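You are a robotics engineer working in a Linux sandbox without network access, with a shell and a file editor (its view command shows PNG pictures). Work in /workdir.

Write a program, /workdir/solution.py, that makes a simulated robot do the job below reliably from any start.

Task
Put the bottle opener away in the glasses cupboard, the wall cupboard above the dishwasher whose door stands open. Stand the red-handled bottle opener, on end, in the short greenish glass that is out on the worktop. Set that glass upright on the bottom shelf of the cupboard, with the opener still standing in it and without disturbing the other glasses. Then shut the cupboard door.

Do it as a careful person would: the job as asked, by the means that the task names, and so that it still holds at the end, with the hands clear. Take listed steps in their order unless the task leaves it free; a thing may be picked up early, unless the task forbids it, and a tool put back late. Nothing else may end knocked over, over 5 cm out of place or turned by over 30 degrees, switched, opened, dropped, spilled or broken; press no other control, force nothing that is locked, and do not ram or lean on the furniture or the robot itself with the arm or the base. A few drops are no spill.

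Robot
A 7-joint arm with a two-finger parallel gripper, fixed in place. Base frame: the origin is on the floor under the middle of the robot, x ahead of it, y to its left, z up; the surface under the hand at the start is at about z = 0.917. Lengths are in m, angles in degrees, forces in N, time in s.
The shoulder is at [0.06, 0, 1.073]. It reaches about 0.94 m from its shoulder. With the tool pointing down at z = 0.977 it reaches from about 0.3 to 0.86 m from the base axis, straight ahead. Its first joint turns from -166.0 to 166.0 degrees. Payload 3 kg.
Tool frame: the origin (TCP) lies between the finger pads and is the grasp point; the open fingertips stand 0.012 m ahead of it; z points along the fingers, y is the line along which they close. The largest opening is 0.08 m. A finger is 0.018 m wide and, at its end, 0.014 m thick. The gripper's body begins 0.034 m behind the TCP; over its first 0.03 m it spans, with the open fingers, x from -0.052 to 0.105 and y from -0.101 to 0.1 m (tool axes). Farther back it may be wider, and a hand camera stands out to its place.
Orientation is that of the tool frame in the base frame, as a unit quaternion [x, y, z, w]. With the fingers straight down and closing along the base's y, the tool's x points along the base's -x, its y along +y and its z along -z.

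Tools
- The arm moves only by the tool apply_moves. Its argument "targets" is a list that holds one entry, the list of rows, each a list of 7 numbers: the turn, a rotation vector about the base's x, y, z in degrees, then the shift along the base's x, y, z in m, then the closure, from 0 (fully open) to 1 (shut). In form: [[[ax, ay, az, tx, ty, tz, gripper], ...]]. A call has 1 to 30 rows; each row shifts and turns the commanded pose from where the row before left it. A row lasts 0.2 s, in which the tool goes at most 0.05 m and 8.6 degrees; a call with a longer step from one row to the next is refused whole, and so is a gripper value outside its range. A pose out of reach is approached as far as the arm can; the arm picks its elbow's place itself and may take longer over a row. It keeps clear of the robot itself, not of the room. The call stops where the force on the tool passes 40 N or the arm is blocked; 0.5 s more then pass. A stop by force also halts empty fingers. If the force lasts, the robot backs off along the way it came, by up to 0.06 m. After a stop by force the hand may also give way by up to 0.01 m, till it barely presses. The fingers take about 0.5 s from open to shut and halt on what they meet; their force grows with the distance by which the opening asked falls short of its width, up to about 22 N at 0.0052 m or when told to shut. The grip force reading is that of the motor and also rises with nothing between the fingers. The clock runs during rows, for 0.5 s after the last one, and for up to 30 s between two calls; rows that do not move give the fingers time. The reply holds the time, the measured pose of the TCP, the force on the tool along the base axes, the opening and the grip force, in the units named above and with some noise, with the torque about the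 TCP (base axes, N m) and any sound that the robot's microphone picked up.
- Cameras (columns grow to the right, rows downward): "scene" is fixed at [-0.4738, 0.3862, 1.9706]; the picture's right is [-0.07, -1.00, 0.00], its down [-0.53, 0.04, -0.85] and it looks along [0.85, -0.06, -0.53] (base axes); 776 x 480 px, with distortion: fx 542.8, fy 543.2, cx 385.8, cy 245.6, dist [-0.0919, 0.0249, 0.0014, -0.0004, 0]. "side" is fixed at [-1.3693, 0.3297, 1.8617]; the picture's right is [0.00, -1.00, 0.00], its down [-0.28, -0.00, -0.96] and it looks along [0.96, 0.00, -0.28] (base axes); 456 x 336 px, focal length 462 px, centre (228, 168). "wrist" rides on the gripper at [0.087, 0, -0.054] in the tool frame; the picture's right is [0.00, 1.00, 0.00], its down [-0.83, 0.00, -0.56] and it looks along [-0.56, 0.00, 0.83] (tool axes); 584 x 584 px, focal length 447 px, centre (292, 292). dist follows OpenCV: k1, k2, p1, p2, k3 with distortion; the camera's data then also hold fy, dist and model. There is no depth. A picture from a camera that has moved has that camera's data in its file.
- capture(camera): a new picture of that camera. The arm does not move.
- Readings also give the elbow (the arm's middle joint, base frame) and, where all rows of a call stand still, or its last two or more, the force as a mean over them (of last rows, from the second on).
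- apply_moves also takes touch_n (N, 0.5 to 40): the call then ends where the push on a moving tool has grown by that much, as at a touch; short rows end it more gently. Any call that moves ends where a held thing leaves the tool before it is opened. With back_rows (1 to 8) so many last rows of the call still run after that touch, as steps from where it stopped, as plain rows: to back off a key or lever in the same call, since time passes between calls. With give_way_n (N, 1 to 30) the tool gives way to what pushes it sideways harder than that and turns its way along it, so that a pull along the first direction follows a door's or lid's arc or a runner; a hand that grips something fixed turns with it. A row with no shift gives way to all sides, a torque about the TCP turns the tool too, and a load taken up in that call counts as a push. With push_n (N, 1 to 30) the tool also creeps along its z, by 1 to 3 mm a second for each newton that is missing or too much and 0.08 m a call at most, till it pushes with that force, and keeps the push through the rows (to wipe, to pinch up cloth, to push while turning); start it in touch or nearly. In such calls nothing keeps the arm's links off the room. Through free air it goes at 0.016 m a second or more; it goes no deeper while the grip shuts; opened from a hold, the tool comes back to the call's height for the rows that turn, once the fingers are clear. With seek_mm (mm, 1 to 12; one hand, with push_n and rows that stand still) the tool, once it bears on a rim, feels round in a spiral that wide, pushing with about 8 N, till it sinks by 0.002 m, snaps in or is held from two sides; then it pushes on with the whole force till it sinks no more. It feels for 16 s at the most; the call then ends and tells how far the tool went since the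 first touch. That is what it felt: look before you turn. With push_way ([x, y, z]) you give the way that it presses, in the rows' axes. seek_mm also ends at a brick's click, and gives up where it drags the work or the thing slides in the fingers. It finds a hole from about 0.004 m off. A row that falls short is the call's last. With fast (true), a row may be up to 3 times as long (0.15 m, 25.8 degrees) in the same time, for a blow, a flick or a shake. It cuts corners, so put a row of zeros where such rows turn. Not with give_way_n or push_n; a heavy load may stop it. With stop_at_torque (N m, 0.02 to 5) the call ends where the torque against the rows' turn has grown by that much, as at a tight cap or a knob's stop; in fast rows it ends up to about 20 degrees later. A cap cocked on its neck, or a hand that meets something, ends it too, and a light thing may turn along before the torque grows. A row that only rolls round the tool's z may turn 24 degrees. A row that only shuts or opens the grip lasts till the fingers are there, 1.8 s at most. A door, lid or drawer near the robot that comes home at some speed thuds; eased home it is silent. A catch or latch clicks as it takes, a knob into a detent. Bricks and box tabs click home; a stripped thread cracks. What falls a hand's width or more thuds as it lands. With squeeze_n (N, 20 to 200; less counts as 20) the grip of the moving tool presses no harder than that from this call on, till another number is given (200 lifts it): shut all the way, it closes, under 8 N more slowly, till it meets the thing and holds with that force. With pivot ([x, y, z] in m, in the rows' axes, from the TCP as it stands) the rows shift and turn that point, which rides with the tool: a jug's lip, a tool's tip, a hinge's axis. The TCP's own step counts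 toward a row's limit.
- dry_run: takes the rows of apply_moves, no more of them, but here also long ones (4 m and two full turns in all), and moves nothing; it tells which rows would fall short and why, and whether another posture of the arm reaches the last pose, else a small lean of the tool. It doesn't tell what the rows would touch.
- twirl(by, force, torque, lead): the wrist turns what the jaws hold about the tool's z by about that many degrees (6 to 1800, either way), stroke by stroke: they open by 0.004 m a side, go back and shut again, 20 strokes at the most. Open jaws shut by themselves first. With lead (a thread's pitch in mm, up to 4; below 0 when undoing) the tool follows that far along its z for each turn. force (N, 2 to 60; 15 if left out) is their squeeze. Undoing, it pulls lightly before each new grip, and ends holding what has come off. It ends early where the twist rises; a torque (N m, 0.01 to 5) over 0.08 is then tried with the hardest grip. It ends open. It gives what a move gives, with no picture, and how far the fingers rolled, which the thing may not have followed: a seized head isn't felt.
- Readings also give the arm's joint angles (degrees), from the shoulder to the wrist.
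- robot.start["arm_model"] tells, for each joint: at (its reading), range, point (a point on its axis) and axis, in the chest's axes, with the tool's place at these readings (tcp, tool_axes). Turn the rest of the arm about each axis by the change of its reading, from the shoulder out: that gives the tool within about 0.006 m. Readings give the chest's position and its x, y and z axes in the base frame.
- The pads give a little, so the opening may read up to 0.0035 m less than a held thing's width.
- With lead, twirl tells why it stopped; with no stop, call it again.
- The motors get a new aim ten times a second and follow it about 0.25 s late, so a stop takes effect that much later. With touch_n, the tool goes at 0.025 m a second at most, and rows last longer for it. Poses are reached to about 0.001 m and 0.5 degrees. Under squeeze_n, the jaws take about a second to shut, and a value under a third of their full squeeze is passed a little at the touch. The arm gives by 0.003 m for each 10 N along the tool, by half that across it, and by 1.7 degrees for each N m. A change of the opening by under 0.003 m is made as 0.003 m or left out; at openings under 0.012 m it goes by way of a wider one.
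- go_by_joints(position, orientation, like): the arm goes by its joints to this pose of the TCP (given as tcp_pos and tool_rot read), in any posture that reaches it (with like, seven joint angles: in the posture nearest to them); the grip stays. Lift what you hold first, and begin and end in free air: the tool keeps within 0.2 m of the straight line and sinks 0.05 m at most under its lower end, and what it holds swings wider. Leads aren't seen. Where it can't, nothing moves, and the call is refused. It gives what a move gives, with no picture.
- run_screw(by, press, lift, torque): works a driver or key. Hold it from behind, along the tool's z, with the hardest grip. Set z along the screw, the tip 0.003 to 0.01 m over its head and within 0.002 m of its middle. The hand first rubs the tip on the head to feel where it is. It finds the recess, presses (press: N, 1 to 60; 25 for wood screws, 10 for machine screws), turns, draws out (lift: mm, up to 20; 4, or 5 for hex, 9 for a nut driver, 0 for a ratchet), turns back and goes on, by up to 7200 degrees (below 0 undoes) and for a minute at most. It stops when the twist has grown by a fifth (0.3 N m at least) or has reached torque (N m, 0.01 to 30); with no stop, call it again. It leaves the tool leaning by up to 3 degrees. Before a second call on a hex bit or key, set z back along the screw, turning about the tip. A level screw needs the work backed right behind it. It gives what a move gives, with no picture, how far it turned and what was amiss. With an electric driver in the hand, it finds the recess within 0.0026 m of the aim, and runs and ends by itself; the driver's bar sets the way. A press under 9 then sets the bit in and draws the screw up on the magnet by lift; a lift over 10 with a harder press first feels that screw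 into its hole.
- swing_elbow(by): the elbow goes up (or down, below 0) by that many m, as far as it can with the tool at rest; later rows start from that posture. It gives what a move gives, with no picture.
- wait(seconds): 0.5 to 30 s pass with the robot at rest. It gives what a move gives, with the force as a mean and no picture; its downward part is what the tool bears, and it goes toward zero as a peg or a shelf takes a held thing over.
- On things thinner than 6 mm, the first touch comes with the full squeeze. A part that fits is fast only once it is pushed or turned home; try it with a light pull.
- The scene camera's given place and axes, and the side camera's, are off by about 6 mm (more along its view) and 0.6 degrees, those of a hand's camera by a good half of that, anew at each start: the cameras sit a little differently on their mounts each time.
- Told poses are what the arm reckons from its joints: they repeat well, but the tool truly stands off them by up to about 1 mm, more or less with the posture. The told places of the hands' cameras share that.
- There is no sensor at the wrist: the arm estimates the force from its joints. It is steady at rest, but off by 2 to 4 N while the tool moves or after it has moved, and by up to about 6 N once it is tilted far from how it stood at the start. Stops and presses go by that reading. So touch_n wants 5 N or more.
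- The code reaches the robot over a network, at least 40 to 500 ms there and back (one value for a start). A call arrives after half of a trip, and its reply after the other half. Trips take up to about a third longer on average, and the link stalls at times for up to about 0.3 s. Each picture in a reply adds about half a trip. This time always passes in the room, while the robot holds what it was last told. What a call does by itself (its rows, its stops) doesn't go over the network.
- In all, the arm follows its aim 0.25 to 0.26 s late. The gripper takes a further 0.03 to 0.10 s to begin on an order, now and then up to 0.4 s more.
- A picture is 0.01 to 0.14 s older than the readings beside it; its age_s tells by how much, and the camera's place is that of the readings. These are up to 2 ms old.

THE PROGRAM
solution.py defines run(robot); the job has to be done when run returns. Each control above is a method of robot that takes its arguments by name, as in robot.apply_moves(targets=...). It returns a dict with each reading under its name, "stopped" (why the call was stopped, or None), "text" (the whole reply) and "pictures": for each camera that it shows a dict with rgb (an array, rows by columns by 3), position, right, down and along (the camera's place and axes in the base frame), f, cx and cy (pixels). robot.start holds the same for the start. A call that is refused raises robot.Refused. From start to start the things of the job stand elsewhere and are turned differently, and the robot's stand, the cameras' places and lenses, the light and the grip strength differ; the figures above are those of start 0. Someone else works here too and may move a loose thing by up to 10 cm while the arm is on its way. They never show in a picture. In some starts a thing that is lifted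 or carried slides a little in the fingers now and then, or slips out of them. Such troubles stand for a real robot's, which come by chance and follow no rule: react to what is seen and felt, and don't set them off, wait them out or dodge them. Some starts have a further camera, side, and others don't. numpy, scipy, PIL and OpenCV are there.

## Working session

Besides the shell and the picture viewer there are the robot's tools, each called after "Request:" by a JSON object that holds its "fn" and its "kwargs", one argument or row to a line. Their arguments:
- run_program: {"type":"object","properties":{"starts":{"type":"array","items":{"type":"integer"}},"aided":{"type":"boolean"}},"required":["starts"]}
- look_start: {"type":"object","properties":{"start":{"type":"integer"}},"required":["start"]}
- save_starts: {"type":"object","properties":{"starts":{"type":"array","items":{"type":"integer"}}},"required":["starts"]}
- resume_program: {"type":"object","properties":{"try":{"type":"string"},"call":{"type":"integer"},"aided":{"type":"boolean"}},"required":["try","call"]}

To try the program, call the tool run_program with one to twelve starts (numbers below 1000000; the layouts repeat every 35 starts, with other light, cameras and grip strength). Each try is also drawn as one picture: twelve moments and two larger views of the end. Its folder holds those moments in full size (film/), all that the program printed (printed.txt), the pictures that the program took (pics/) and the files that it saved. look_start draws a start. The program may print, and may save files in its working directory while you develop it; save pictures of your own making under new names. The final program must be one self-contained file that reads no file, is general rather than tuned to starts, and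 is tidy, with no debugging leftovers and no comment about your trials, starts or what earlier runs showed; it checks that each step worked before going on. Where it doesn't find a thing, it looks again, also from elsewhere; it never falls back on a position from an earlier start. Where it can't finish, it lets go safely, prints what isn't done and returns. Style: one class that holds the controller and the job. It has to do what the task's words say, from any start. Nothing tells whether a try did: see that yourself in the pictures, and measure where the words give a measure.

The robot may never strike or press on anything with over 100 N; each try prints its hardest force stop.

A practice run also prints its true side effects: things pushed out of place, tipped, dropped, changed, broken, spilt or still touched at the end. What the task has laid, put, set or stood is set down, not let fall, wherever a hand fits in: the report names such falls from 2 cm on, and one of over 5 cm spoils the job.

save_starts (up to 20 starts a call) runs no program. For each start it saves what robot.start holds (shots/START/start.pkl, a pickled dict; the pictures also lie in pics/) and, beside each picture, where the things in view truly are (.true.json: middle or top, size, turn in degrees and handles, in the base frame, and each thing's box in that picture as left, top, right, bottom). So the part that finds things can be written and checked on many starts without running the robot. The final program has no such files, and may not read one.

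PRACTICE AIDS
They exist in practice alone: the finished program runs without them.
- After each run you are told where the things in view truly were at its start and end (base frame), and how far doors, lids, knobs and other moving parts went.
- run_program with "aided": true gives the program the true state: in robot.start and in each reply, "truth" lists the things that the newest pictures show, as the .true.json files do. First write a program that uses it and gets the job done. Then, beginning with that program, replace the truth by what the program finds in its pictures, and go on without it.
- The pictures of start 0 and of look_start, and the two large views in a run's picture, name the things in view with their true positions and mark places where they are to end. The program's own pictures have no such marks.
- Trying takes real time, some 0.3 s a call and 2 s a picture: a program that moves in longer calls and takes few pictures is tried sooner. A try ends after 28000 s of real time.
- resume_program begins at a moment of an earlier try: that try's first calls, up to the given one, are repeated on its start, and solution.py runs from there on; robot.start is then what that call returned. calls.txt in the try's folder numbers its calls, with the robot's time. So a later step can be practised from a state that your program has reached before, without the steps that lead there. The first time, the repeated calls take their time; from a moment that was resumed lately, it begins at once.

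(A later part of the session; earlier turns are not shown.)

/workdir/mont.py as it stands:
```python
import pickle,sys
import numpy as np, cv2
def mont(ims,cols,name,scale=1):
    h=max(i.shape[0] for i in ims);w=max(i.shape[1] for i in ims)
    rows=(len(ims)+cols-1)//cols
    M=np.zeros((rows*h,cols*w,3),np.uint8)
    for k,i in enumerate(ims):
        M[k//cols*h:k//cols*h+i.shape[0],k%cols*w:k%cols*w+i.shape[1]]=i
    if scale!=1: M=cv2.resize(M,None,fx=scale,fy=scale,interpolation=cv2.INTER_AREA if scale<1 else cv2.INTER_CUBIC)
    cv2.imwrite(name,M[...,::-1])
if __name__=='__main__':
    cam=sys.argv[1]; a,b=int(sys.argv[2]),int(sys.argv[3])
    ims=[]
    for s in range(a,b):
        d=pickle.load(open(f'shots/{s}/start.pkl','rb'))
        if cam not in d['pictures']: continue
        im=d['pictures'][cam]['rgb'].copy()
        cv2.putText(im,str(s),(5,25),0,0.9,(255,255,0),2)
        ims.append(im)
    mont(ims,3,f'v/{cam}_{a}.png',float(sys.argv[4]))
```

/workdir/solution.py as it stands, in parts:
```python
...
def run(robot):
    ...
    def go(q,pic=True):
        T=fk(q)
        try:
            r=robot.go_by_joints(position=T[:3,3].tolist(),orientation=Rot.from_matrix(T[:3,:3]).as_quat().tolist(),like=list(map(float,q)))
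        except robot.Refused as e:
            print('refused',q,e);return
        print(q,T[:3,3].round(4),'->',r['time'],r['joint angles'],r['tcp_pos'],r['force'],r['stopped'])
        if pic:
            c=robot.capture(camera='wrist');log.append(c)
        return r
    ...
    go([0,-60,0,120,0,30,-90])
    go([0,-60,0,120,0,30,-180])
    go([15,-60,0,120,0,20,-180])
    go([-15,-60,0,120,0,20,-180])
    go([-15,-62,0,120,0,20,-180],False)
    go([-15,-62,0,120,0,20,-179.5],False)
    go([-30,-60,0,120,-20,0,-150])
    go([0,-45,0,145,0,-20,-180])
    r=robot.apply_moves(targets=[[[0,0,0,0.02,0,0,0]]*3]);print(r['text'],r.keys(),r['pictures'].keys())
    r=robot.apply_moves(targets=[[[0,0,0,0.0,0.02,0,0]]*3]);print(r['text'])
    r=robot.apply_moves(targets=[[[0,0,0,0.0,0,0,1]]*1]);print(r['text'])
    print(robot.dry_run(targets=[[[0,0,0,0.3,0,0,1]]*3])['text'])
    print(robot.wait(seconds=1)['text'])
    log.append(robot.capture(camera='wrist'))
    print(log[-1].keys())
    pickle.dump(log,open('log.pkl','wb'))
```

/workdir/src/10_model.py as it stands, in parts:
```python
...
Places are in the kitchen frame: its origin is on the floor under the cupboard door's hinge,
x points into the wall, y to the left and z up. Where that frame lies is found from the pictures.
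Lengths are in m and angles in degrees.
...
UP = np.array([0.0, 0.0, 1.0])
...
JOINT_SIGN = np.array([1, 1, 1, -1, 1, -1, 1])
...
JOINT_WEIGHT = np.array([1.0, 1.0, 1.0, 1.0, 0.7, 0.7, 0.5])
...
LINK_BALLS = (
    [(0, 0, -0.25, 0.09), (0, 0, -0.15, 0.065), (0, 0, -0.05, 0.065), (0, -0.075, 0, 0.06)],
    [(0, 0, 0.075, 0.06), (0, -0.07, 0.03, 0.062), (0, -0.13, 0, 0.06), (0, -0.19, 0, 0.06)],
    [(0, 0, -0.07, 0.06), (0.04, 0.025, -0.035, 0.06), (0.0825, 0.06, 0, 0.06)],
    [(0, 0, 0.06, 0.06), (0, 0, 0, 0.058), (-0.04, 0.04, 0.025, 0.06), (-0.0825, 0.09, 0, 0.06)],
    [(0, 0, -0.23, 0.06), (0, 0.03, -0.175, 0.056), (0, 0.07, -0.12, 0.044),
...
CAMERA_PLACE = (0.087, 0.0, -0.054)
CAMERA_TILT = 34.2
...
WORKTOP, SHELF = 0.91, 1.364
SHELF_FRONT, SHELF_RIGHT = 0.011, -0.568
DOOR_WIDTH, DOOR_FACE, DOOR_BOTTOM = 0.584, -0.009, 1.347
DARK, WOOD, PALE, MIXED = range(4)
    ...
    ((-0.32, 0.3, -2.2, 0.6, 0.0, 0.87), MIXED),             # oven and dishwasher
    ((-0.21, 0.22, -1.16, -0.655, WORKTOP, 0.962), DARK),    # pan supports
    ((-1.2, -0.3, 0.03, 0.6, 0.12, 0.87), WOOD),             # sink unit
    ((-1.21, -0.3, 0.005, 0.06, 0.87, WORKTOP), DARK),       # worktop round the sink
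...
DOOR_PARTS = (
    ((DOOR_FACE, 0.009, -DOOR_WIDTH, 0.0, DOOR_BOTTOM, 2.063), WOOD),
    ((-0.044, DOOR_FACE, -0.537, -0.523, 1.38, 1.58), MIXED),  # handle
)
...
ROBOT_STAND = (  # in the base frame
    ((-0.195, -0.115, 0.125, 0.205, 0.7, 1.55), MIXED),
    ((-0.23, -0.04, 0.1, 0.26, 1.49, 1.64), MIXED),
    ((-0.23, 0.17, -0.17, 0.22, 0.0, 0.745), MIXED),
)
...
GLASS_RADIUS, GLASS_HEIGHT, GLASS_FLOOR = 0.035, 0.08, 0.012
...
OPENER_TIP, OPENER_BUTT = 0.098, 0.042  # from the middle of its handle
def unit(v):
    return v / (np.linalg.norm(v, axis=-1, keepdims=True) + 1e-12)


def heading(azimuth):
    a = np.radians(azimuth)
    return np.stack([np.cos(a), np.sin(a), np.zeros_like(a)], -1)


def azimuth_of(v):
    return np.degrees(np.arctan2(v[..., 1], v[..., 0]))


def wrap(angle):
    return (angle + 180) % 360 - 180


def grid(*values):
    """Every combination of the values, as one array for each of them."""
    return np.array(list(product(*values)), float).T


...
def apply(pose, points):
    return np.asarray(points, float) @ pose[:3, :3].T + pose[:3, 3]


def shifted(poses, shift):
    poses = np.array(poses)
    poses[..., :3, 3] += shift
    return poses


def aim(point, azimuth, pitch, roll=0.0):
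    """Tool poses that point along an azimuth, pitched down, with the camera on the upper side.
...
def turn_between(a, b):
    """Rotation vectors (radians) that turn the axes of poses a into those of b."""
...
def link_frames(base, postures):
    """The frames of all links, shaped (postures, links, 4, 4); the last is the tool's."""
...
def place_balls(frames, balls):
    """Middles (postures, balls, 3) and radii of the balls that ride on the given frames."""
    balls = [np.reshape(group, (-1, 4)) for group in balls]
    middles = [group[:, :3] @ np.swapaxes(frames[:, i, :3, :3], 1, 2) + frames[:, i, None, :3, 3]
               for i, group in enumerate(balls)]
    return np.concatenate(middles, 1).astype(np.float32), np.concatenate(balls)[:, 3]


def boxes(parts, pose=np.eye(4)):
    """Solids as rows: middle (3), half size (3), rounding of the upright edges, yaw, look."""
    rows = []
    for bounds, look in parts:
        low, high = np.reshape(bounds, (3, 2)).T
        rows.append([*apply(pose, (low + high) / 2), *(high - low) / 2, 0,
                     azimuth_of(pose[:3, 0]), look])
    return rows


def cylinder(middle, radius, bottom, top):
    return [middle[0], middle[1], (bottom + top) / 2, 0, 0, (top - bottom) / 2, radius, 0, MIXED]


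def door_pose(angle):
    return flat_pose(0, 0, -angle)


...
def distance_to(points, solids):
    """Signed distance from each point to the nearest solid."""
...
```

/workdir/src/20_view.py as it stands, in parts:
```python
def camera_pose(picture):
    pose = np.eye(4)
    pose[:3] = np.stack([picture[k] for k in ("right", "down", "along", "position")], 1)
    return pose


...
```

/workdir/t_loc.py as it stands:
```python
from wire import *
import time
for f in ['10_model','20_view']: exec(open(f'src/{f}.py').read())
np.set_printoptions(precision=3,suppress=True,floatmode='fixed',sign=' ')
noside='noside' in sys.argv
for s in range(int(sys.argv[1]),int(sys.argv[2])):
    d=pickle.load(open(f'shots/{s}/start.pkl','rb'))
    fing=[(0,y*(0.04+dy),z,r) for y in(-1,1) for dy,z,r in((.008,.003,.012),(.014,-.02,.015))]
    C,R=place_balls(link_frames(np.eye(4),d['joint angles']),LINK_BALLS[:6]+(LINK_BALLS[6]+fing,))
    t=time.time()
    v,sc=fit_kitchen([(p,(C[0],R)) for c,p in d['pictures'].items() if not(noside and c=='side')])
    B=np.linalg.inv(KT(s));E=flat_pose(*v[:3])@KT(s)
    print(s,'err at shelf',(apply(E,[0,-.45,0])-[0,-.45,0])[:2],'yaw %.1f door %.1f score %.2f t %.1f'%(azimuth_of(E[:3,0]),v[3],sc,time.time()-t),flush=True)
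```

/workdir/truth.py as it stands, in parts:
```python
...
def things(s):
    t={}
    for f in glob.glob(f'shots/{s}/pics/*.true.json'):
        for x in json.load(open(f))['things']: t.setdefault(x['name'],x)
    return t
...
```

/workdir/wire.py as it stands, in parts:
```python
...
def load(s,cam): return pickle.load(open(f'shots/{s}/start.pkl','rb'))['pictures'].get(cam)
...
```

```bash
cd /workdir; cat > src/40_motion.py <<'E'


class Setback(Exception):
    """A step did not go as planned."""


class Job:
    """The controller and the job."""

    MARGIN = 0.03  # kept from everything on free moves

    def __init__(self, robot):
        self.robot = robot
        self.state = robot.start
        self.rng = np.random.default_rng(1)
        self.limits = np.array(robot.start["arm_model"]["range"]) + (5, -5)
        self.limits[3, 0] = 38  # the elbow is straight a little beyond this
        self.base = np.eye(4)
        self.mount = np.zeros(3)  # how far the hand camera sits off its told place
        self.door = 0.0
        self.things = {"unseen": boxes([((-0.3, 0.3, -0.65, 0.0, WORKTOP, 1.0), MIXED)])}
        self.load = []  # balls round what the hand carries, in the tool frame
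        self.closure = 0.0

    # ---- What the arm is like and what is in its way

    @property
    def posture(self):
        return np.array(self.state["joint angles"], float)

    @property
    def tool(self):
        pose = shifted(np.eye(4), self.state["tcp_pos"])
        pose[:3, :3] = Rotation.from_quat(self.state["tool_rot"]).as_matrix()
        return self.base @ pose

    def room(self, *left_out):
        """All solids but the named ones; "inside" is the space in the cupboard."""
        parts = dict(self.things, door=boxes(DOOR_PARTS, door_pose(self.door)),
                     inside=boxes([((SHELF_FRONT, 0.3, SHELF_RIGHT, 0, SHELF, 2.0), MIXED)]))
        solids = FURNITURE_SOLIDS + boxes(ROBOT_STAND, self.base)
        return solids + [row for name in parts if name not in left_out for row in parts[name]]

    def clearance(self, postures, solids, extra):
        """The least gap of the arm, with extra balls on the tool, to the solids and to itself."""
        balls = LINK_BALLS[:-1] + (LINK_BALLS[-1] + extra,)
        link = np.repeat(np.arange(len(balls)), [len(group) for group in balls])
        middles, radii = place_balls(link_frames(self.base, postures), balls)
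        gap = (distance_to(middles[:, link > 0], solids) - radii[link > 0]).min(1)
        for far, near in ((link == 6, link < 4), ((link == 4) | (link == 5), link == 0)):
            apart = np.linalg.norm(middles[:, far, None] - middles[:, None, near], axis=-1)
            gap = np.minimum(gap, (apart - radii[far, None] - radii[near]).min((1, 2)) - 0.01)
        return gap

    def strain(self, postures, gap):
        """A cost for postures that are close to things, to the joints' ends or to full stretch."""
        spare = np.minimum(postures - self.limits[:, 0], self.limits[:, 1] - postures)
        return ((np.maximum(0.045 - gap, 0) / 0.015) ** 2 + np.where(gap < 0.004, np.inf, 0)
                + ((np.maximum(18 - spare, 0) / 10) ** 2).sum(1))

    def solve(self, postures, goals, hold="pose", rounds=8):
        """Postures near the given ones that reach the goals, and which of them do.

        What is held to is the whole "pose", the place and the "tilt", or the "place" alone.
        """
        lever = 0.2
        weights = np.array({"pose": (1, 1, 1, lever, lever, lever),
                            "tilt": (1, 1, 1, lever, lever, 0), "place": (1, 1, 1, 0, 0, 0)}[hold])
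        for done in range(rounds + 1):
            frames = link_frames(self.base, postures)
            tool = frames[:, -1]
            if hold == "pose":
                turn = turn_between(tool, goals)
            else:
                turn = np.cross((tool[:, :3, :3] @ goals[..., 2, :3, None])[..., 0], UP)
            error = np.c_[goals[..., :3, 3] - tool[:, :3, 3], turn] * weights
            if done == rounds:
                return postures, np.linalg.norm(error, axis=1) < 0.001
            axes = frames[:, :, :3, 2] * JOINT_SIGN[:, None]
            sweep = np.cross(axes, tool[:, None, :3, 3] - frames[:, :, :3, 3])
            jacobian = np.concatenate([sweep, axes], -1) * weights
            normal = np.swapaxes(jacobian, 1, 2) @ jacobian + 1e-4 * np.eye(6)
            step = np.degrees(jacobian @ np.linalg.solve(normal, error[..., None]))[..., 0]
            step /= np.maximum(np.abs(step).max(1, keepdims=True) / 35, 1)
            postures = np.clip(postures + step, *self.limits.T)

    def postures_for(self, goals, hold="pose", count=3000):
        """Many postures for the goals, each with the number of its goal."""
        which = np.arange(count) % len(goals)
        seeds = self.rng.uniform(*self.limits.T, (count, 7))
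        near = self.rng.random(count) < 0.5
        seeds[near, :4] = self.posture[:4] + self.rng.normal(0, 20, (near.sum(), 4))
        postures, reached = self.solve(seeds, goals[which], hold, 25)
        return postures[reached], which[reached]

    def travel(self, a, b):
        return np.linalg.norm((a - b) * JOINT_WEIGHT, axis=-1)

    def choose(self, legs, costs, what):
        """The best postures from which to run through the legs, and the goal of each.

        A leg is (poses, solids, extra balls), with one pose for each of the costs.
        """
        first, which = self.postures_for(legs[0][0])
        postures, cost = first, costs[which] + self.travel(first, self.posture) / 40
        for poses, solids, extra in legs:
            before = postures
            if len(before):
                postures, reached = self.solve(before, poses[which])
                cost = cost + self.strain(postures, self.clearance(postures, solids, extra))
                cost += (self.travel(before, postures) / 30) ** 2
                keep = reached & np.isfinite(cost)
                first, postures, which, cost = first[keep], postures[keep], which[keep], cost[keep]
        if not len(first):
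            raise Setback(f"the arm cannot reach {what}")
        best = np.argsort(cost)[:8]
        best = best[cost[best] < cost[best[0]] + 3]
        return first[best], which[best]

    def trace(self, postures, which, cost, stations, hold, count=900):
        """Smooth paths of postures through the stations, with the goal and the cost of each.

        A station is (poses, gap): one pose for each goal, and a function that gives the
        clearance of postures there. The freedom that is left is searched by random drift.
        """
        paths, drift = postures[:, None], np.zeros_like(postures)
        for poses, gap in stations:
            alive = np.argsort(cost)[:np.isfinite(cost).sum()]
            if not len(alive):
                break
            pick = alive[(self.rng.random(count) ** 2 * len(alive)).astype(int)]
            paths, which, cost = paths[pick], which[pick], cost[pick]
            drift = 0.7 * drift[pick] + self.rng.normal(0, 4.5, (count, 7)) / JOINT_WEIGHT
            postures, reached = self.solve(paths[:, -1] + drift, poses[which], hold)
            step = self.travel(postures, paths[:, -1])
            cost = cost + self.strain(postures, gap(postures)) / 2 + (step / 25) ** 2
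            cost[~reached | (step > 40)] = np.inf
            paths = np.concatenate([paths, postures[:, None]], 1)
        alive = np.isfinite(cost)
        if not alive.any():
            raise Setback("the arm finds no way through")
        return paths[alive], which[alive], cost[alive]

    def route(self, goals):
        """A clear way by straight joint moves to one of the postures, and which one that is."""
        solids, extra = self.room(), finger_balls(self.state["width"]) + self.load
        ends = np.vstack([self.posture, goals])
        end_gaps = self.clearance(ends, solids, extra) - 0.004

        def clear(a, b):
            line = np.linspace(a, b, int(self.travel(a, b) / 2.5) + 2)
            need = (end_gaps + 0.0005 * self.travel(line[:, None], ends)).min(1)
            return (self.clearance(line, solids, extra) > np.minimum(need, self.MARGIN)).all()

        for number, goal in enumerate(goals):
            if clear(ends[0], goal):
                return [goal], number
        ways = [self.grow_trees(ends, clear) for _ in range(3)]
        ways = [self.shorten(way, clear) for way in ways if way]
        if not ways:
            raise Setback("the arm finds no clear way")
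        way = min(ways, key=lambda w: self.travel(np.array(w[1:]), np.array(w[:-1])).sum())
        return way[1:], int(self.travel(goals, way[-1]).argmin())

    def grow_trees(self, ends, clear):
        """RRT-Connect from the first of the ends to any of the others."""
        trees = [[[ends[0]]], [[goal] for goal in ends[1:]]]  # a node is its way from the root

        def extend(tree, target):
            way = tree[self.travel(np.array([w[-1] for w in tree]), target).argmin()]
            share = min(1, 30 / (self.travel(way[-1], target) + 1e-9))
            step = way[-1] + (target - way[-1]) * share
            if not clear(way[-1], step):
                return None, False
            tree.append(way + [step])
            return tree[-1], share == 1

        for turn in range(1500):
            centre = ends[0] + (ends[1] - ends[0]) * self.rng.random()
            target = np.clip(self.rng.normal(centre, 30 + turn / 10), *self.limits.T)
            way, other, joined = extend(trees[turn % 2], target)[0], True, False
            while way and other and not joined:
                other, joined = extend(trees[1 - turn % 2], way[-1])
            if joined:
                return (way + other[-2::-1])[::-1 if turn % 2 else 1]
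        return None

    def shorten(self, way, clear):
        for _ in range(40):
            if len(way) < 3:
                break
            i, j = sorted(self.rng.choice(len(way) - 1, 2, replace=False))
            a, b = (way[k] + (way[k + 1] - way[k]) * self.rng.random() for k in (i, j))
            if clear(a, b):
                way = way[:i + 1] + [a, b] + way[j + 1:]
        kept, i = way[:1], 0
        while i < len(way) - 1:
            i = next(j for j in range(len(way) - 1, i, -1) if j == i + 1 or clear(way[i], way[j]))
            kept.append(way[i])
        return kept

    # ---- Moving

    def command(self, name, **arguments):
        try:
            self.state = getattr(self.robot, name)(**arguments)
        except self.robot.Refused as refusal:
            raise Setback(f"{name} was refused: {refusal}") from None
        return self.state["stopped"]

    def follow(self, way):
        """Go through the postures by short joint moves."""
        for goal in way:
            start = self.posture
            pieces = int(np.abs((goal - start) * JOINT_WEIGHT).max() / 32) + 1
            for posture in np.linspace(start, goal, pieces + 1)[1:]:
                pose = link_frames(np.eye(4), posture)[0, -1]
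                stopped = self.command(
                    "go_by_joints", position=pose[:3, 3].tolist(), like=posture.tolist(),
                    orientation=Rotation.from_matrix(pose[:3, :3]).as_quat().tolist())
                if stopped:
                    raise Setback(f"the move was stopped: {stopped}")

    def go(self, legs, costs, what):
        """Go to the beginning of the best set of legs; returns its number."""
        postures, which = self.choose(legs, costs, what)
        way, number = self.route(postures)
        self.follow(way)
        return which[number]

    def glide(self, goal, pace=0.015, touch=None):
        """Move the tool straight to a pose; with touch, tells whether it met something."""
        to_base = self.base[:3, :3].T
        shift = to_base @ (goal[:3, 3] - self.tool[:3, 3])
        turn = to_base @ np.degrees(turn_between(self.tool, goal))
        count = min(int(max(np.linalg.norm(shift) / pace, np.linalg.norm(turn) / 4)) + 1, 30)
        rows = [[*turn / count, *shift / count, self.closure]] * count
        options = {"touch_n": touch} if touch else {}
        stopped = self.command("apply_moves", targets=[np.array(rows).tolist()], **options)
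        if stopped and not touch:
            raise Setback(f"the move was stopped: {stopped}")
        return bool(stopped)

    def set_fingers(self, *closures):
        """Take the fingers through the closures, a row for each; returns their opening."""
        self.closure = closures[-1]
        self.command("apply_moves", targets=[[[0] * 6 + [float(c)] for c in closures]])
        return self.state["width"]

    def picture(self):
        """A picture of the hand camera, with the camera's true place in the kitchen."""
        return self.in_kitchen(self.robot.capture(camera="wrist")["pictures"]["wrist"])

    def in_kitchen(self, picture):
        pose = self.base @ camera_pose(picture) @ shifted(np.eye(4), self.mount)
        return dict(picture, **dict(zip(("right", "down", "along", "position"), pose[:3].T)))

    def look_at(self, point, distance, dips, azimuths=np.arange(0, 360, 15)):
        """A picture of a point from about that far, looking down by one of the dips."""
        azimuth, dip, flip, scale = grid(azimuths, dips, (0, 1), (1, 0.85, 1.2))
        view = aim(point, azimuth + 180 * flip, np.where(flip, 180 - dip, dip))[:, :3, 2]
        poses = aim(point, azimuth + 180 * flip, np.where(flip, 180 - dip, dip) - CAMERA_TILT)
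        poses = shifted(poses, -view * (distance * scale)[:, None] - poses[:, :3, :3] @ CAMERA_PLACE)
        extra = finger_balls(self.state["width"]) + self.load
        costs = np.abs(dip - dips[0]) / 10 + (scale != 1)
        self.go([(poses, self.room(), extra)], costs, "a place to look from")
        return self.picture()
E
python3 - <<'E'
s=open('/workdir/src/10_model.py').read()
s=s.replace('''def boxes(parts''','''def finger_balls(opening):
    return [(0, side * (opening / 2 + out), z, radius) for side in (-1, 1)
            for out, z, radius in ((0.007, 0.002, 0.012), (0.013, -0.02, 0.014))]


def boxes(parts''')
open('/workdir/src/10_model.py','w').write(s)
E
cat > src/50_job.py <<'E'

    # ---- The job

    def pick_opener(self):
        middle, head = self.find_opener()
        for _ in range(4):
            slant, roll = grid((15, 8, 0), (0, -12, 12))
            grasps = aim([*middle, WORKTOP + 0.0155], head + 180, 90 + slant, roll)
            hovers = shifted(grasps, 0.085 * UP)
            number = self.go([(hovers, self.room(), finger_balls(0.08)),
                              (grasps, self.room("opener"), [])],
                             (15 - slant) / 8 + np.abs(roll) / 4, "the opener")
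            seen = self.see_opener(self.picture())
            if seen and np.linalg.norm(seen[0] - middle) < 0.02 and abs(wrap(seen[1] - head)) < 12:
                break
            middle, head = seen or self.find_opener()
        else:
            raise Setback("the opener does not lie still")
        middle, head = seen
        grasp = aim([*middle, WORKTOP + 0.0155], head + 180, 90 + slant[number], roll[number])
        self.glide(shifted(grasp, 0.04 * UP))
        self.glide(grasp, 0.008)
        self.set_fingers(0.3, 0.5, 0.6, 0.7, 0.8, 1, 1, 1)
        del self.things["opener"]
        self.glide(shifted(grasp, 0.1 * UP), 0.01)
        way = grasp[:3, :3].T @ heading(head)
        self.load = [(*(way * s), r) for s, r in ((-0.03, .014), (0.03, .014), (0.055, .02), (0.08, .022))]
        self.picture()
        return way

    def stand_opener(self, way):
        glass = self.glass
        slant = np.degrees(np.arctan2(way[2], -way[0]))
        def poses(glass, azimuth):
            p = aim([*glass, WORKTOP + GLASS_FLOOR], azimuth, slant + 13)
            return shifted(p, -p[..., :3, :3] @ way * OPENER_TIP)
        azimuth, = grid(np.arange(-100, 101, 10))
        down = poses(glass, azimuth)
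        above = shifted(down, (GLASS_HEIGHT + 0.02) * UP)
        back = -heading(azimuth)
        fingers = finger_balls(0.02)
        number = self.go([(shifted(above, back * 0.12), self.room(), fingers + self.load),
                          (above, self.room("glass"), fingers + self.load),
                          (down, self.room(), []),
                          (shifted(down, back * 0.07 + 0.04 * UP), self.room(), [])],
                         np.abs(azimuth - self.carry_azimuth) / 25, "the glass")
        glass = self.see_glass(self.picture())
        down = poses(glass, azimuth[number])
        self.glide(shifted(down, (GLASS_HEIGHT + 0.02) * UP))
        self.picture()
        self.glide(shifted(down, 0.03 * UP), 0.01)
        touched = self.glide(shifted(down, -0.012 * UP), 0.003, touch=5)
        print('touch', touched, self.tool[:3, 3] - down[:3, 3])
        self.picture()
        self.set_fingers(0.7, 0.66, 0.62, 0.55, 0.4, 0.2, 0, 0)
        self.load = []
        self.picture()
        self.glide(shifted(self.tool, back[number] * 0.07 + 0.04 * UP))
        self.things["glass"] = [cylinder(glass, 0.036, WORKTOP, 0.99),
                                cylinder(glass - back[number, :2] * 0.035, 0.03, WORKTOP, 1.06)]
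        self.picture()
        self.glass = glass
        self.lean = azimuth[number]

    def plan_carry(self, glass, lean):
        """Postures that take the glass from the worktop to the shelf, the grip's pitch and spot."""
        x, y, azimuth, pitch = grid((0.095, 0.08, 0.065, 0.05), np.arange(-0.47, -0.385, 0.01),
                                    (-10, 0, 10, 20, 30), (8, 14, 20, 26))
        grip, lift = 0.052, 0.022
        short = 0.002 + grip_shortfall(pitch, grip)

        def poses(x, y, z):
            return aim(np.stack(np.broadcast_arrays(x, y, z + grip, pitch)[:3], -1), azimuth, pitch)

        places = poses(x, y, SHELF)
        places = shifted(places, -places[:, :3, 2] * short[:, None])
        inside = self.room("inside", "glass")
        postures, which = self.postures_for(shifted(places, lift * UP), count=6000)
        down, reached = self.solve(postures, places[which])
        cost = 2 * self.strain(down, self.clearance(down, inside, finger_balls(0.08)))
        cost += self.strain(postures, self.clearance(postures, inside, []))
        cost += (0.095 - x[which]) / 0.005 + np.abs(pitch[which] - 14) / 6
        cost[~reached] = np.inf
        front = shifted(places, lift * UP - heading(azimuth)
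                        * ((x + 0.115) / np.cos(np.radians(azimuth)))[:, None])
        low = poses(-0.125, front[:, 1, 3], WORKTOP + 0.12)
        over = poses(*glass, WORKTOP + 0.035)
        corners = [shifted(places, lift * UP), front, low, over]
        stations = []
        for a, b, count in zip(corners, corners[1:], (4, 5, 5)):
            for pose in np.linspace(a, b, count + 1)[1:]:
                stations.append((pose, lambda q: self.clearance(q, inside, finger_balls(0.064))))
        stations.append((poses(*glass, WORKTOP), stations[-1][1]))
        paths, which, cost = self.trace(postures, which, cost, stations, "tilt")
        grasps = link_frames(self.base, paths[:, -1])[:, -1]
        azimuths = azimuth_of(grasps[:, :3, 2])
        hovers, reached = self.solve(paths[:, -1], shifted(grasps, 0.03 * UP - 0.085 * heading(azimuths)))
        cost += self.strain(hovers, self.clearance(hovers, inside, finger_balls(0.08)))
        cost += self.strain(paths[:, -1], self.clearance(paths[:, -1], inside, []))
        cost += (self.travel(hovers, paths[:, -1]) / 30) ** 2 + np.where(reached, 0, np.inf)
        if lean is not None:
            cost += (np.maximum(np.abs(wrap(azimuths - lean)) - 60, 0) / 15) ** 2
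        best = cost.argmin()
        if not np.isfinite(cost[best]):
            raise Setback("the arm cannot reach the glass")
        n = which[best]
        print('carry', cost[best].round(1), x[n], y[n].round(3), azimuth[n], pitch[n], azimuths[best].round(), paths[best, 0].round(), paths[best, -1].round(),
              self.clearance(paths[best], inside, finger_balls(0.064)).round(3))
        return dict(hover=hovers[best], way=paths[best, -2::-1], azimuth=azimuths[best],
                    pitch=pitch[n], short=short[n], place=places[n], grip=grip, lift=lift)

    def shelve_glass(self):
        plan = self.plan_carry(self.glass, self.lean)
        self.follow(self.route(plan["hover"][None])[0])
        glass = self.see_glass(self.picture())
        grasp = aim([*glass, WORKTOP + plan["grip"]], plan["azimuth"], plan["pitch"])
        grasp = shifted(grasp, -grasp[:3, 2] * plan["short"])
        self.glide(shifted(grasp, -0.055 * heading(plan["azimuth"])), 0.01)
        self.picture()
        self.glide(grasp, 0.008)
        self.picture()
        self.set_fingers(0.08, 0.16, 0.24, 0.32, 0.5, 1, 1)
        self.picture()
        del self.things["glass"]
        self.glide(shifted(grasp, 0.035 * UP), 0.007)
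        self.picture()
        print('drift', (self.posture - plan["way"][0]).round())
        self.follow(plan["way"][1:-4])
        self.picture()
        self.follow(plan["way"][-4:])
        self.picture()
        touched = self.glide(shifted(plan["place"], -0.01 * UP), 0.003, touch=5)
        print('touch', touched, self.tool[:3, 3] - plan["place"][:3, 3])
        self.picture()
        self.set_fingers(0.26, 0.2, 0.14, 0.07, 0, 0)
        self.picture()
        back = -heading(azimuth_of(plan["place"][:3, 2]))
        self.glide(shifted(self.tool, back * 0.06 + 0.004 * UP), 0.008)
        self.picture()
        self.glide(shifted(self.tool, back * 0.08 + 0.02 * UP))
        self.picture()

    def shut_door(self):
        self.set_fingers(1)
        radius, height = grid((0.36, 0.42, 0.47), (1.362, 1.385))

        def poses(angle, off=0.0):
            points = np.stack([np.full_like(radius, DOOR_FACE - 0.016 - off), -radius, height], -1)
            return shifted(np.tile(np.eye(4), (len(radius), 1, 1)), apply(door_pose(angle), points))

        rest = self.room("door")

        def gap(angle):
            door = boxes(DOOR_PARTS, door_pose(angle))
            return lambda q: np.minimum(self.clearance(q, rest, finger_balls(0)) + 0.01,
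                                        self.clearance(q, door, []) + 0.01)

        postures, which = self.postures_for(poses(self.door, 0.04), "place", 6000)
        cost = self.strain(postures, self.clearance(postures, self.room(), finger_balls(0)))
        cost += (0.47 - radius[which]) / 0.02 + self.travel(postures, self.posture) / 60
        angles = np.linspace(self.door, 4, int(self.door / 6) + 2)
        stations = [(poses(angle), gap(angle)) for angle in angles]
        stations.append((poses(0), gap(0)))
        paths, which, cost = self.trace(postures, which, cost, stations, "place", 1500)
        path = paths[cost.argmin()]
        print('door', cost.min().round(1), radius[which[cost.argmin()]], height[which[cost.argmin()]], path[0].round(), path[-1].round(),
              np.array([s[1](q[None])[0] - 0.01 for s, q in zip(stations, path[1:])]).round(3))
        self.follow(self.route(path[:1])[0])
        for q in path[1:-1]:
            self.follow([q])
            self.picture()
        touched = self.glide(shifted(self.tool, (0.05, 0, 0)), 0.004, touch=20)
        print('touch', touched, self.tool[:3, 3], self.state["text"])
        self.picture()
        self.glide(shifted(self.tool, (-0.08, 0, 0)))
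        self.picture()
E
cat > src/90_dev.py <<'E'


def grip_shortfall(pitch, grip):
    p = np.radians(pitch)
    return 0.036 * np.cos(p) + (GLASS_HEIGHT - grip) * np.sin(p) - 0.034


import sys; sys.path.insert(0, '/workdir')
from devlog import Logged, truth_frame
np.set_printoptions(precision=4, suppress=True, linewidth=200)


class Aided(Job):
    def truth(self, name):
        t = self.robot.things[name]
        return t, apply(self.base, t['centre'])
    def see_opener(self, picture):
        t, c = self.truth('bottle opener')
        h = apply(self.base, t['handles'][0])
        return (c + unit(h - c) * 0.028)[:2], azimuth_of(c - h)
    def see_glass(self, picture):
        return self.truth('green glass')[1][:2]
    def find_opener(self):
        return self.see_opener(None)


def run(robot):
    robot = Logged(robot)
    try:
        job = Aided(robot)
        job.base = truth_frame(robot.things)
        job.door = 62.
        job.things['tumblers'] = [cylinder((0.093, y), 0.036, SHELF, 1.46) for y in (-0.35, -0.25)]
        job.look_at([0.06, -0.45, 1.38], 0.42, (28, 22, 34), (0, 10, 20, 30))
        job.set_fingers(0.5); job.picture(); job.set_fingers(1); job.picture(); job.set_fingers(0)
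        job.look_at([0.06, -0.38, 1.42], 0.36, (22, 28), (0, 10, 20, 30))
        job.look_at([-0.05, -0.33, 0.91], 0.42, (70, 60, 80))
        job.glass = job.see_glass(None)
        job.look_at([*job.glass, 0.99], 0.25, (70, 60, 80))
        job.glass = job.see_glass(None)
        del job.things['unseen']
        job.things['glass'] = [cylinder(job.glass, 0.036, WORKTOP, 0.99)]
        job.things['opener'] = [cylinder(job.find_opener()[0], 0.08, WORKTOP, 0.935)]
        job.carry_azimuth = job.plan_carry(job.glass, None)['azimuth']
        job.stand_opener(job.pick_opener())
        job.shelve_glass()
        job.shut_door()
    finally:
        robot.save()
E
cat > devlog.py <<'E'
import pickle,time,numpy as np
def truth_frame(t):
    dr=t['glasses cupboard door']; p=np.array(dr['pivot'][:2]); c=np.array(dr['centre'][:2])
    a=np.degrees(np.arctan2(*(c-p)[::-1]))-np.degrees(np.arctan2(0.611-0.753,0.278-0.533))-(62-dr['now'])
    yaw=np.radians(round(((a+180)%360-180)/5)*5)
    T=np.eye(4);T[:2,:2]=[[np.cos(yaw),-np.sin(yaw)],[np.sin(yaw),np.cos(yaw)]];T[:2,3]=p
    return np.linalg.inv(T)
class Logged:
    def __init__(s,robot):
        s.r=robot;s.start=robot.start;s.Refused=robot.Refused;s.things={};s.log=[];s.n=0;s.note('start',{},robot.start);s.t=time.time()
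    def note(s,name,a,r):
        tr=r.get('truth') or []
        if isinstance(tr,dict): tr=tr.get('things',tr)
        for x in tr:
            o=s.things.get(x['name'])
            if o and x['name'] in('bottle opener','green glass','glasses cupboard door') and (np.abs(np.subtract(o['centre'],x['centre'])).max()>0.002 or o.get('tilt')!=x.get('tilt')):
                print('   truth',s.n,x['name'],x['centre'],'tilt',x.get('tilt'),'yaw',x.get('yaw'),x.get('now',''))
            s.things[x['name']]=x
        s.log.append((s.n,name,a,r))
    def __getattr__(s,name):
        def f(**a):
            s.n+=1
            r=getattr(s.r,name)(**a)
            if name!='capture' and name!='dry_run':
                like=a.get('like'); dev=np.abs(np.subtract(like,r['joint angles'])).max() if like else 0
                snd=[l for l in r['text'].split('\n') if 'sound' in l or 'hear' in l]
                if r['stopped'] or dev>4 or snd or np.abs(r['force']).max()>8: print('  call',s.n,name,'t',r['time'],'stopped',r['stopped'],'dev %.1f'%dev,'F',r['force'],'w',r['width'],snd)
            s.note(name,a,r);return r
        return f
    def save(s):
        print('real time %.0f'%(time.time()-s.t));pickle.dump(s.log,open('log.pkl','wb'))
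E
cat > build.sh <<'E'
cd /workdir; cat src/[1-8]*.py > solution.py; [ -n "$1" ] && cat src/90_$1.py >> solution.py; python3 -m py_compile solution.py
E
sh build.sh dev; python3 -c "
import pickle
L=pickle.load(open('runs/003_start9/log.pkl','rb'));print(type(L[0]['truth']),str(L[0]['truth'])[:300],L[0]['taken'])"
```

```text
<class 'list'> [{'name': 'bottle opener', 'centre': [0.552, -0.071, 0.922], 'size': [0.14, 0.041, 0.023], 'yaw': 164.0, 'tilt': 0, 'foot_top_z': [0.91, 0.933], 'handles': [[0.582, -0.08, 0.921]]}, {'name': 'green glass', 'centre': [0.584, 0.206, 0.95], 'size': [0.072, 0.07, 0.08], 'yaw': 139.0, 'tilt': 0, 'foot_to 
```

Request:
{"fn": "run_program", "kwargs": {
  "starts": [9],
  "aided": true
}}

```text
start 9: the program crashed; ended at 30 s after 24 calls; force stops 0; side effects: bottle opener is still touched; picture: runs/004_start9/film.png
truly, at the start (base frame, m): bottle opener middle [0.552, -0.071, 0.922], turned 164.0 degrees; green glass middle [0.584, 0.206, 0.95], turned 139.0 degrees; glasses cupboard bottom shelf top [0.846, 0.212, 1.364], turned -90.0 degrees; glasses cupboard door middle [0.428, 0.361, 1.705], turned to 62.0 degrees (shut 0.0, open 105.0); water glass middle [0.775, 0.192, 1.412], turned -75.0 degrees; water glass middle [0.77, 0.289, 1.412], turned -82.0 degrees; water glass middle [0.9, 0.18, 1.412], turned -90.0 degrees; water glass middle [0.9, 0.28, 1.412], turned -90.0 degrees; tall glass middle [0.77, 0.077, 1.67], turned -88.0 degrees; tall glass middle [0.771, 0.17, 1.67], turned -81.0 degrees; tall glass middle [0.772, -0.008, 1.67], turned -99.0 degrees; tall glass middle [0.772, 0.265, 1.67], turned -89.0 degrees
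truly, at the end (base frame, m): bottle opener middle [0.551, -0.072, 1.018], turned 164.0 degrees; green glass middle [0.584, 0.206, 0.95], turned 139.0 degrees; glasses cupboard bottom shelf top [0.846, 0.212, 1.364], turned -90.0 degrees; glasses cupboard door middle [0.428, 0.361, 1.705], turned to 62.0 degrees (shut 0.0, open 105.0); front left burner cap middle [0.565, -0.27, 0.94], turned -90.0 degrees; front left pan support middle [0.565, -0.27, 0.938], turned -90.0 degrees; back left burner cap middle [0.805, -0.245, 0.94], turned -90.0 degrees; back left pan support middle [0.805, -0.245, 0.938], turned -90.0 degrees; oven function knob middle [0.395, -0.23, 0.792], turned to 0.0 degrees (shut 0.0, open 180.0)
truly, parts that move: glasses cupboard door turns from 0 (shut) to 105 (open) degrees: 62 at the start, 62 to 62 on the way, 62 at the end; oven function knob turns from 0 (shut) to 180 (open) degrees: 0 at the start, 0 to 0 on the way, 0 at the end
n glass [0.584, 0.206, 0.95] tilt 0 yaw 139.0 
   truth 4 green glass [0.771, 0.152, 1.88] tilt 0 yaw -80.0 
   truth 5 green glass [0.584, 0.206, 0.95] tilt 0 yaw 139.0 
   truth 5 green glass [0.771, 0.152, 1.88] tilt 0 yaw -80.0 
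   truth 6 green glass [0.584, 0.206, 0.95] tilt 0 yaw 139.0 
   truth 6 green glass [0.771, 0.152, 1.88] tilt 0 yaw -80.0 
   truth 7 green glass [0.584, 0.206, 0.95] tilt 0 yaw 139.0 
   truth 7 green glass [0.771, 0.152, 1.88] tilt 0 yaw -80.0 
   truth 8 green glass [0.584, 0.206, 0.95] tilt 0 yaw 139.0 
   truth 8 green glass [0.771, 0.152, 1.88] tilt 0 yaw -80.0 
   truth 9 green glass [0.584, 0.206, 0.95] tilt 0 yaw 139.0 
   truth 9 green glass [0.771, 0.152, 1.88] tilt 0 yaw -80.0 
   truth 10 green glass [0.584, 0.206, 0.95] tilt 0 yaw 139.0 
  call 12 go_by_joints t 10.4 stopped None dev 5.0 F [-0.6, -1.5, 0.4] w 0.0799 []
  call 13 go_by_joints t 11.7 stopped None dev 10.1 F [-0.5, -0.1, 0.5] w 0.0799 []
carry 24.4 0.05 -0.46 -10.0 14.0 -11.0 [   3.   -6.   -1.  101.  -53.   14. -126.] [  22.    8.    9.  141. -127.   56.  -26.] [0.026 0.058 0.061 0.052 0.043 0.045 0.045 0.048 0.05  0.061 0.07  0.082 0.08  0.063 0.046 0.011]
  call 17 go_by_joints t 19.6 stopped None dev 4.0 F [-0.3, -1.0, 0.3] w 0.0799 []
  call 21 apply_moves t 24.3 stopped None dev 0.0 F [-9.1, -3.9, 16.5] w 0.0792 []
   truth 23 bottle opener [0.55, -0.072, 1.018] tilt 1 yaw 164.0 
real time 56
Traceback (most recent call last):
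  File "solution.py", line 838, in run
    job.stand_opener(job.pick_opener())
    ~~~~~~~~~~~~~~~~^^^^^^^^^^^^^^^^^^^
  File "solution.py", line 659, in stand_opener
    number = self.go([(shifted(above, back * 0.12), self.room(), fingers + self.load),
  File "solution.py", line 576, in go
    postures, which = self.choose(legs, costs, what)
                      ~~~~~~~~~~~^^^^^^^^^^^^^^^^^^^
  File "solution.py", line 465, in choose
    raise Setback(f"the arm cannot reach {what}")
<run_path>.Setback: the arm cannot reach the glass
```

```bash
cd /workdir; python3 - <<'E'
import pickle,numpy as np
np.set_printoptions(precision=1,suppress=True,linewidth=200)
L=pickle.load(open('runs/004_start9/log.pkl','rb'))
prev=None
for n,name,a,r in L:
    if name=='go_by_joints': print(n,r['time'],np.array(a['like']),np.subtract(r['joint angles'],a['like']),(np.subtract(r['tcp_pos'],a['position'])*1000))
    elif name=='apply_moves': print(n,r['time'],'apply',np.array(r['joint angles']),r['tcp_pos'],r['force'],r['width'],r['finger_force'])
from mont import mont
mont([r['pictures']['wrist']['rgb'] for n,name,a,r in L if name=='capture'],4,'v/a.png',0.75)
E
```

```text
1 1.8 [  6.  -13.5   2.5  62.8  -3.5 103.1   7. ] [ 0.2  0.1 -0.2 -0.1  0.   0.1  0.2] [-0.  -0.   0.1]
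3 3.0 apply [  6.2 -13.4   2.4  62.7  -3.6 103.3   7.2] [0.4741, 0.0531, 1.5701] [-1.8, -1.6, -0.2] 0.04 0.0
5 4.2 apply [  6.2 -13.4   2.4  62.7  -3.6 103.3   7.2] [0.474, 0.053, 1.5701] [-1.8, -1.6, -0.2] 0.0 30.2
7 5.6 apply [  6.2 -13.4   2.4  62.7  -3.6 103.3   7.2] [0.474, 0.0531, 1.5701] [-1.8, -1.6, -0.1] 0.0799 0.1
8 6.9 [  8.7 -14.5   1.2  70.8   0.3  89.9   0. ] [-0.5  0.2  0.3 -0.5  0.3  0.5 -0.1] [-0.4  0.4  0. ]
10 8.7 [ 11.4   3.    5.8  77.    0.3 114.2   2.3] [-0.1 -0.1  0.2  0.2  0.  -0.2  0.3] [-0.4  0.5 -0.1]
12 10.4 [ 7.2 -0.9 12.  94.5  1.1 95.5  4.1] [ 5.   0.1 -5.  -0.2  0.1  0.2 -0.1] [ 0.2 -0.1  0.5]
13 11.7 [  3.2  -4.8  18.  111.8   2.   76.9   5.5] [10.1  0.3 -9.7 -0.1 -1.   0.2  0.6] [ 0.2 -0.1  0.6]
15 16.1 [  7.9  -4.2   3.7 117.   -4.3  69.6 -52.1] [ 1.9 -0.1 -1.9  0.1  0.1 -0.2  0.1] [ 0.   0.1 -0.4]
16 18.3 [   2.6   -4.    -0.8  122.3   -9.6   62.1 -110.3] [ 3.7  0.1 -3.7 -0.1 -0.4  0.3  0.3] [-0.2 -0.2  0.3]
17 19.6 [   1.1   -3.1   -2.6  124.   -11.4   59.5 -130.4] [ 4.  -0.  -4.  -0.1 -0.4  0.1  0.1] [-0.1 -0.3 -0. ]
18 21.1 [  -0.2    1.4   -5.2  126.   -14.1   55.8 -160.4] [ 3.4 -0.  -3.5  0.1  0.1 -0.3 -0.3] [ 0.2 -0.5  0.1]
20 22.7 apply [   3.     5.4   -8.7  128.3  -14.4   49.8 -159.5] [0.5784, -0.0789, 0.9651] [0.0, -1.1, 2.0] 0.0799 0.1
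21 24.3 apply [   2.3    8.6   -8.6  129.8  -13.6   44.4 -159.6] [0.5792, -0.0788, 0.9324] [-9.1, -3.9, 16.5] 0.0792 0.1
22 27.2 apply [   2.8    9.3   -8.7  129.7  -15.3   44.3 -157.7] [0.5795, -0.0782, 0.9277] [-1.0, -1.8, 6.4] 0.0214 38.3
23 29.8 apply [   2.8    0.4   -8.1  125.1  -14.1   57.8 -160.7] [0.5781, -0.0792, 1.0238] [-1.2, -2.0, 1.0] 0.0214 38.8
```

View /workdir/v/a.png

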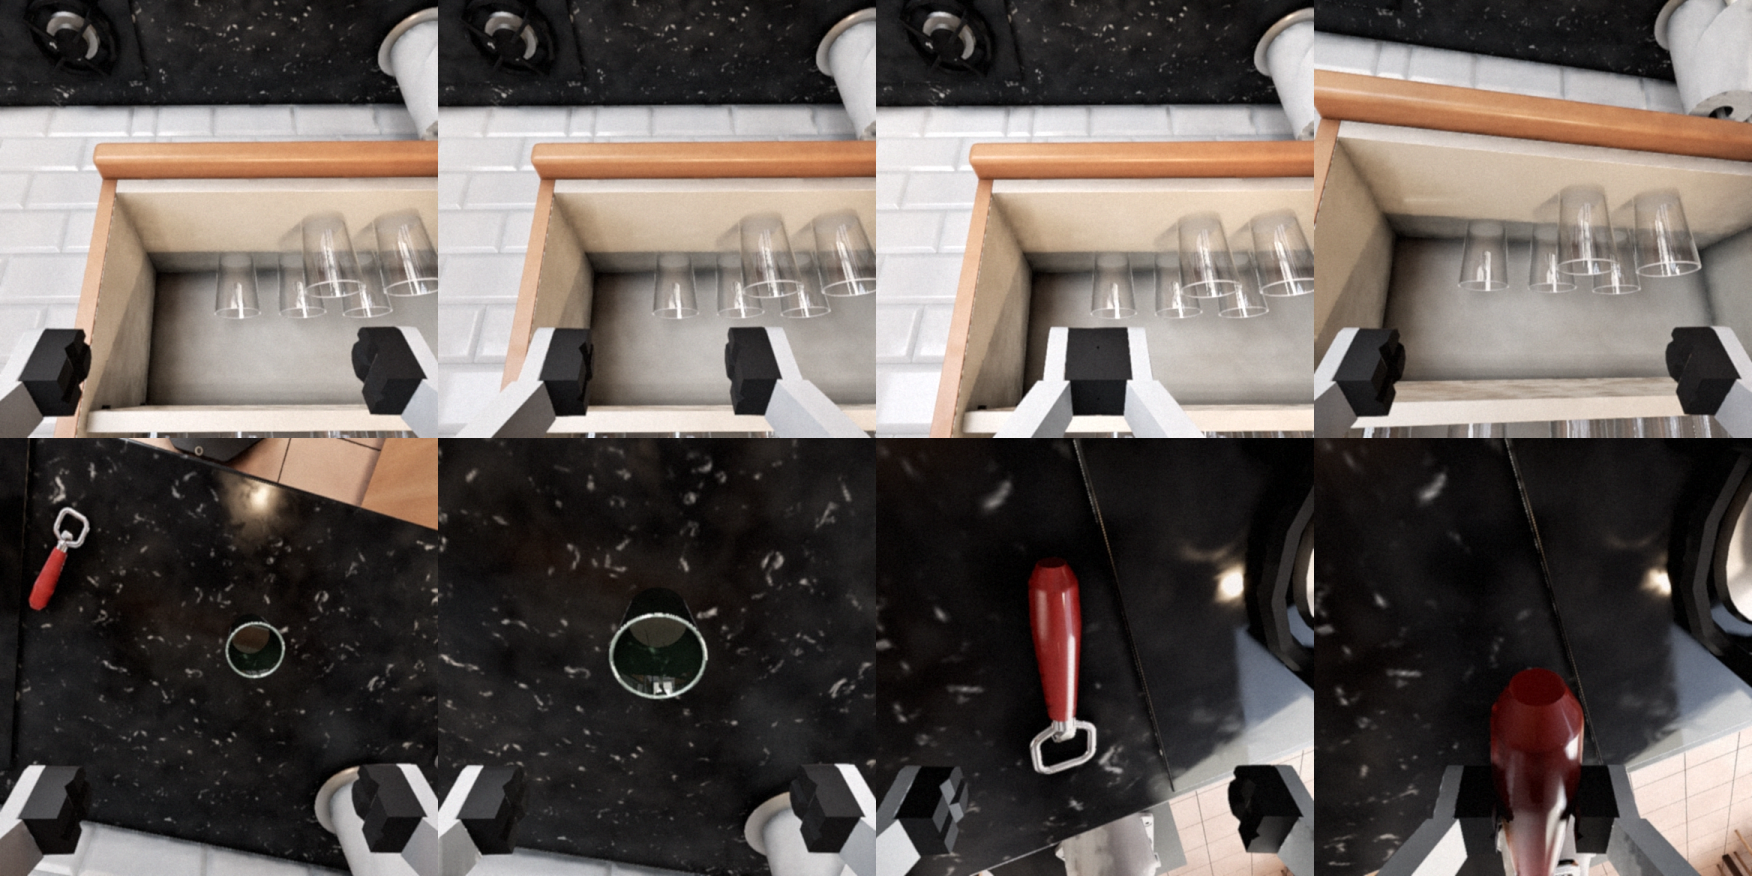

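```bash
cd /workdir
python3 - <<'E'
import re
def sub(f,a,b):
    s=open(f).read(); assert a in s,(f,a); open(f,'w').write(s.replace(a,b))
sub('devlog.py',"            o=s.things.get(x['name'])","            if x['name']=='green glass' and x['centre'][2]>1.7: continue\n            o=s.things.get(x['name'])")
sub('devlog.py','dev>4','dev>12')
sub('src/40_motion.py','((np.maximum(0.045 - gap, 0) / 0.015) ** 2 + np.where(gap < 0.004, np.inf, 0)','(np.where(gap > 0.004, (0.025 / np.maximum(gap, 0.004)) ** 2, np.inf)')
sub('src/50_job.py','''        self.glide(shifted(grasp, 0.04 * UP))
        self.glide(grasp, 0.008)
        self.set_fingers(0.3, 0.5,''','''        self.set_fingers(0.36)
        self.glide(shifted(grasp, 0.02 * UP))
        if self.glide(grasp, 0.003, touch=6):
            self.glide(shifted(self.tool, 0.002 * UP))
        self.set_fingers(0.5,''')
sub('src/50_job.py','WORKTOP + 0.0155','WORKTOP + 0.017')
sub('src/50_job.py','grid((0.095, 0.08, 0.065, 0.05)','grid((0.092, 0.082, 0.065, 0.05)')
sub('src/50_job.py','cost = 2 * self.strain(down','cost = self.strain(down')
sub('src/50_job.py','(0.095 - x[which]) / 0.005','((0.095 - x[which]) / 0.009) ** 2')
sub('src/10_model.py',"    ((-0.21, 0.22, -1.16, -0.655, WORKTOP, 0.962), DARK),    # pan supports\n","    ((-0.27, 0.25, -1.2, -0.605, WORKTOP, 0.917), DARK),     # hob\n    ((-0.21, 0.22, -1.16, -0.655, WORKTOP, 0.962), DARK),    # pan supports\n")
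E
sh build.sh dev
```

```text
(no output)
```

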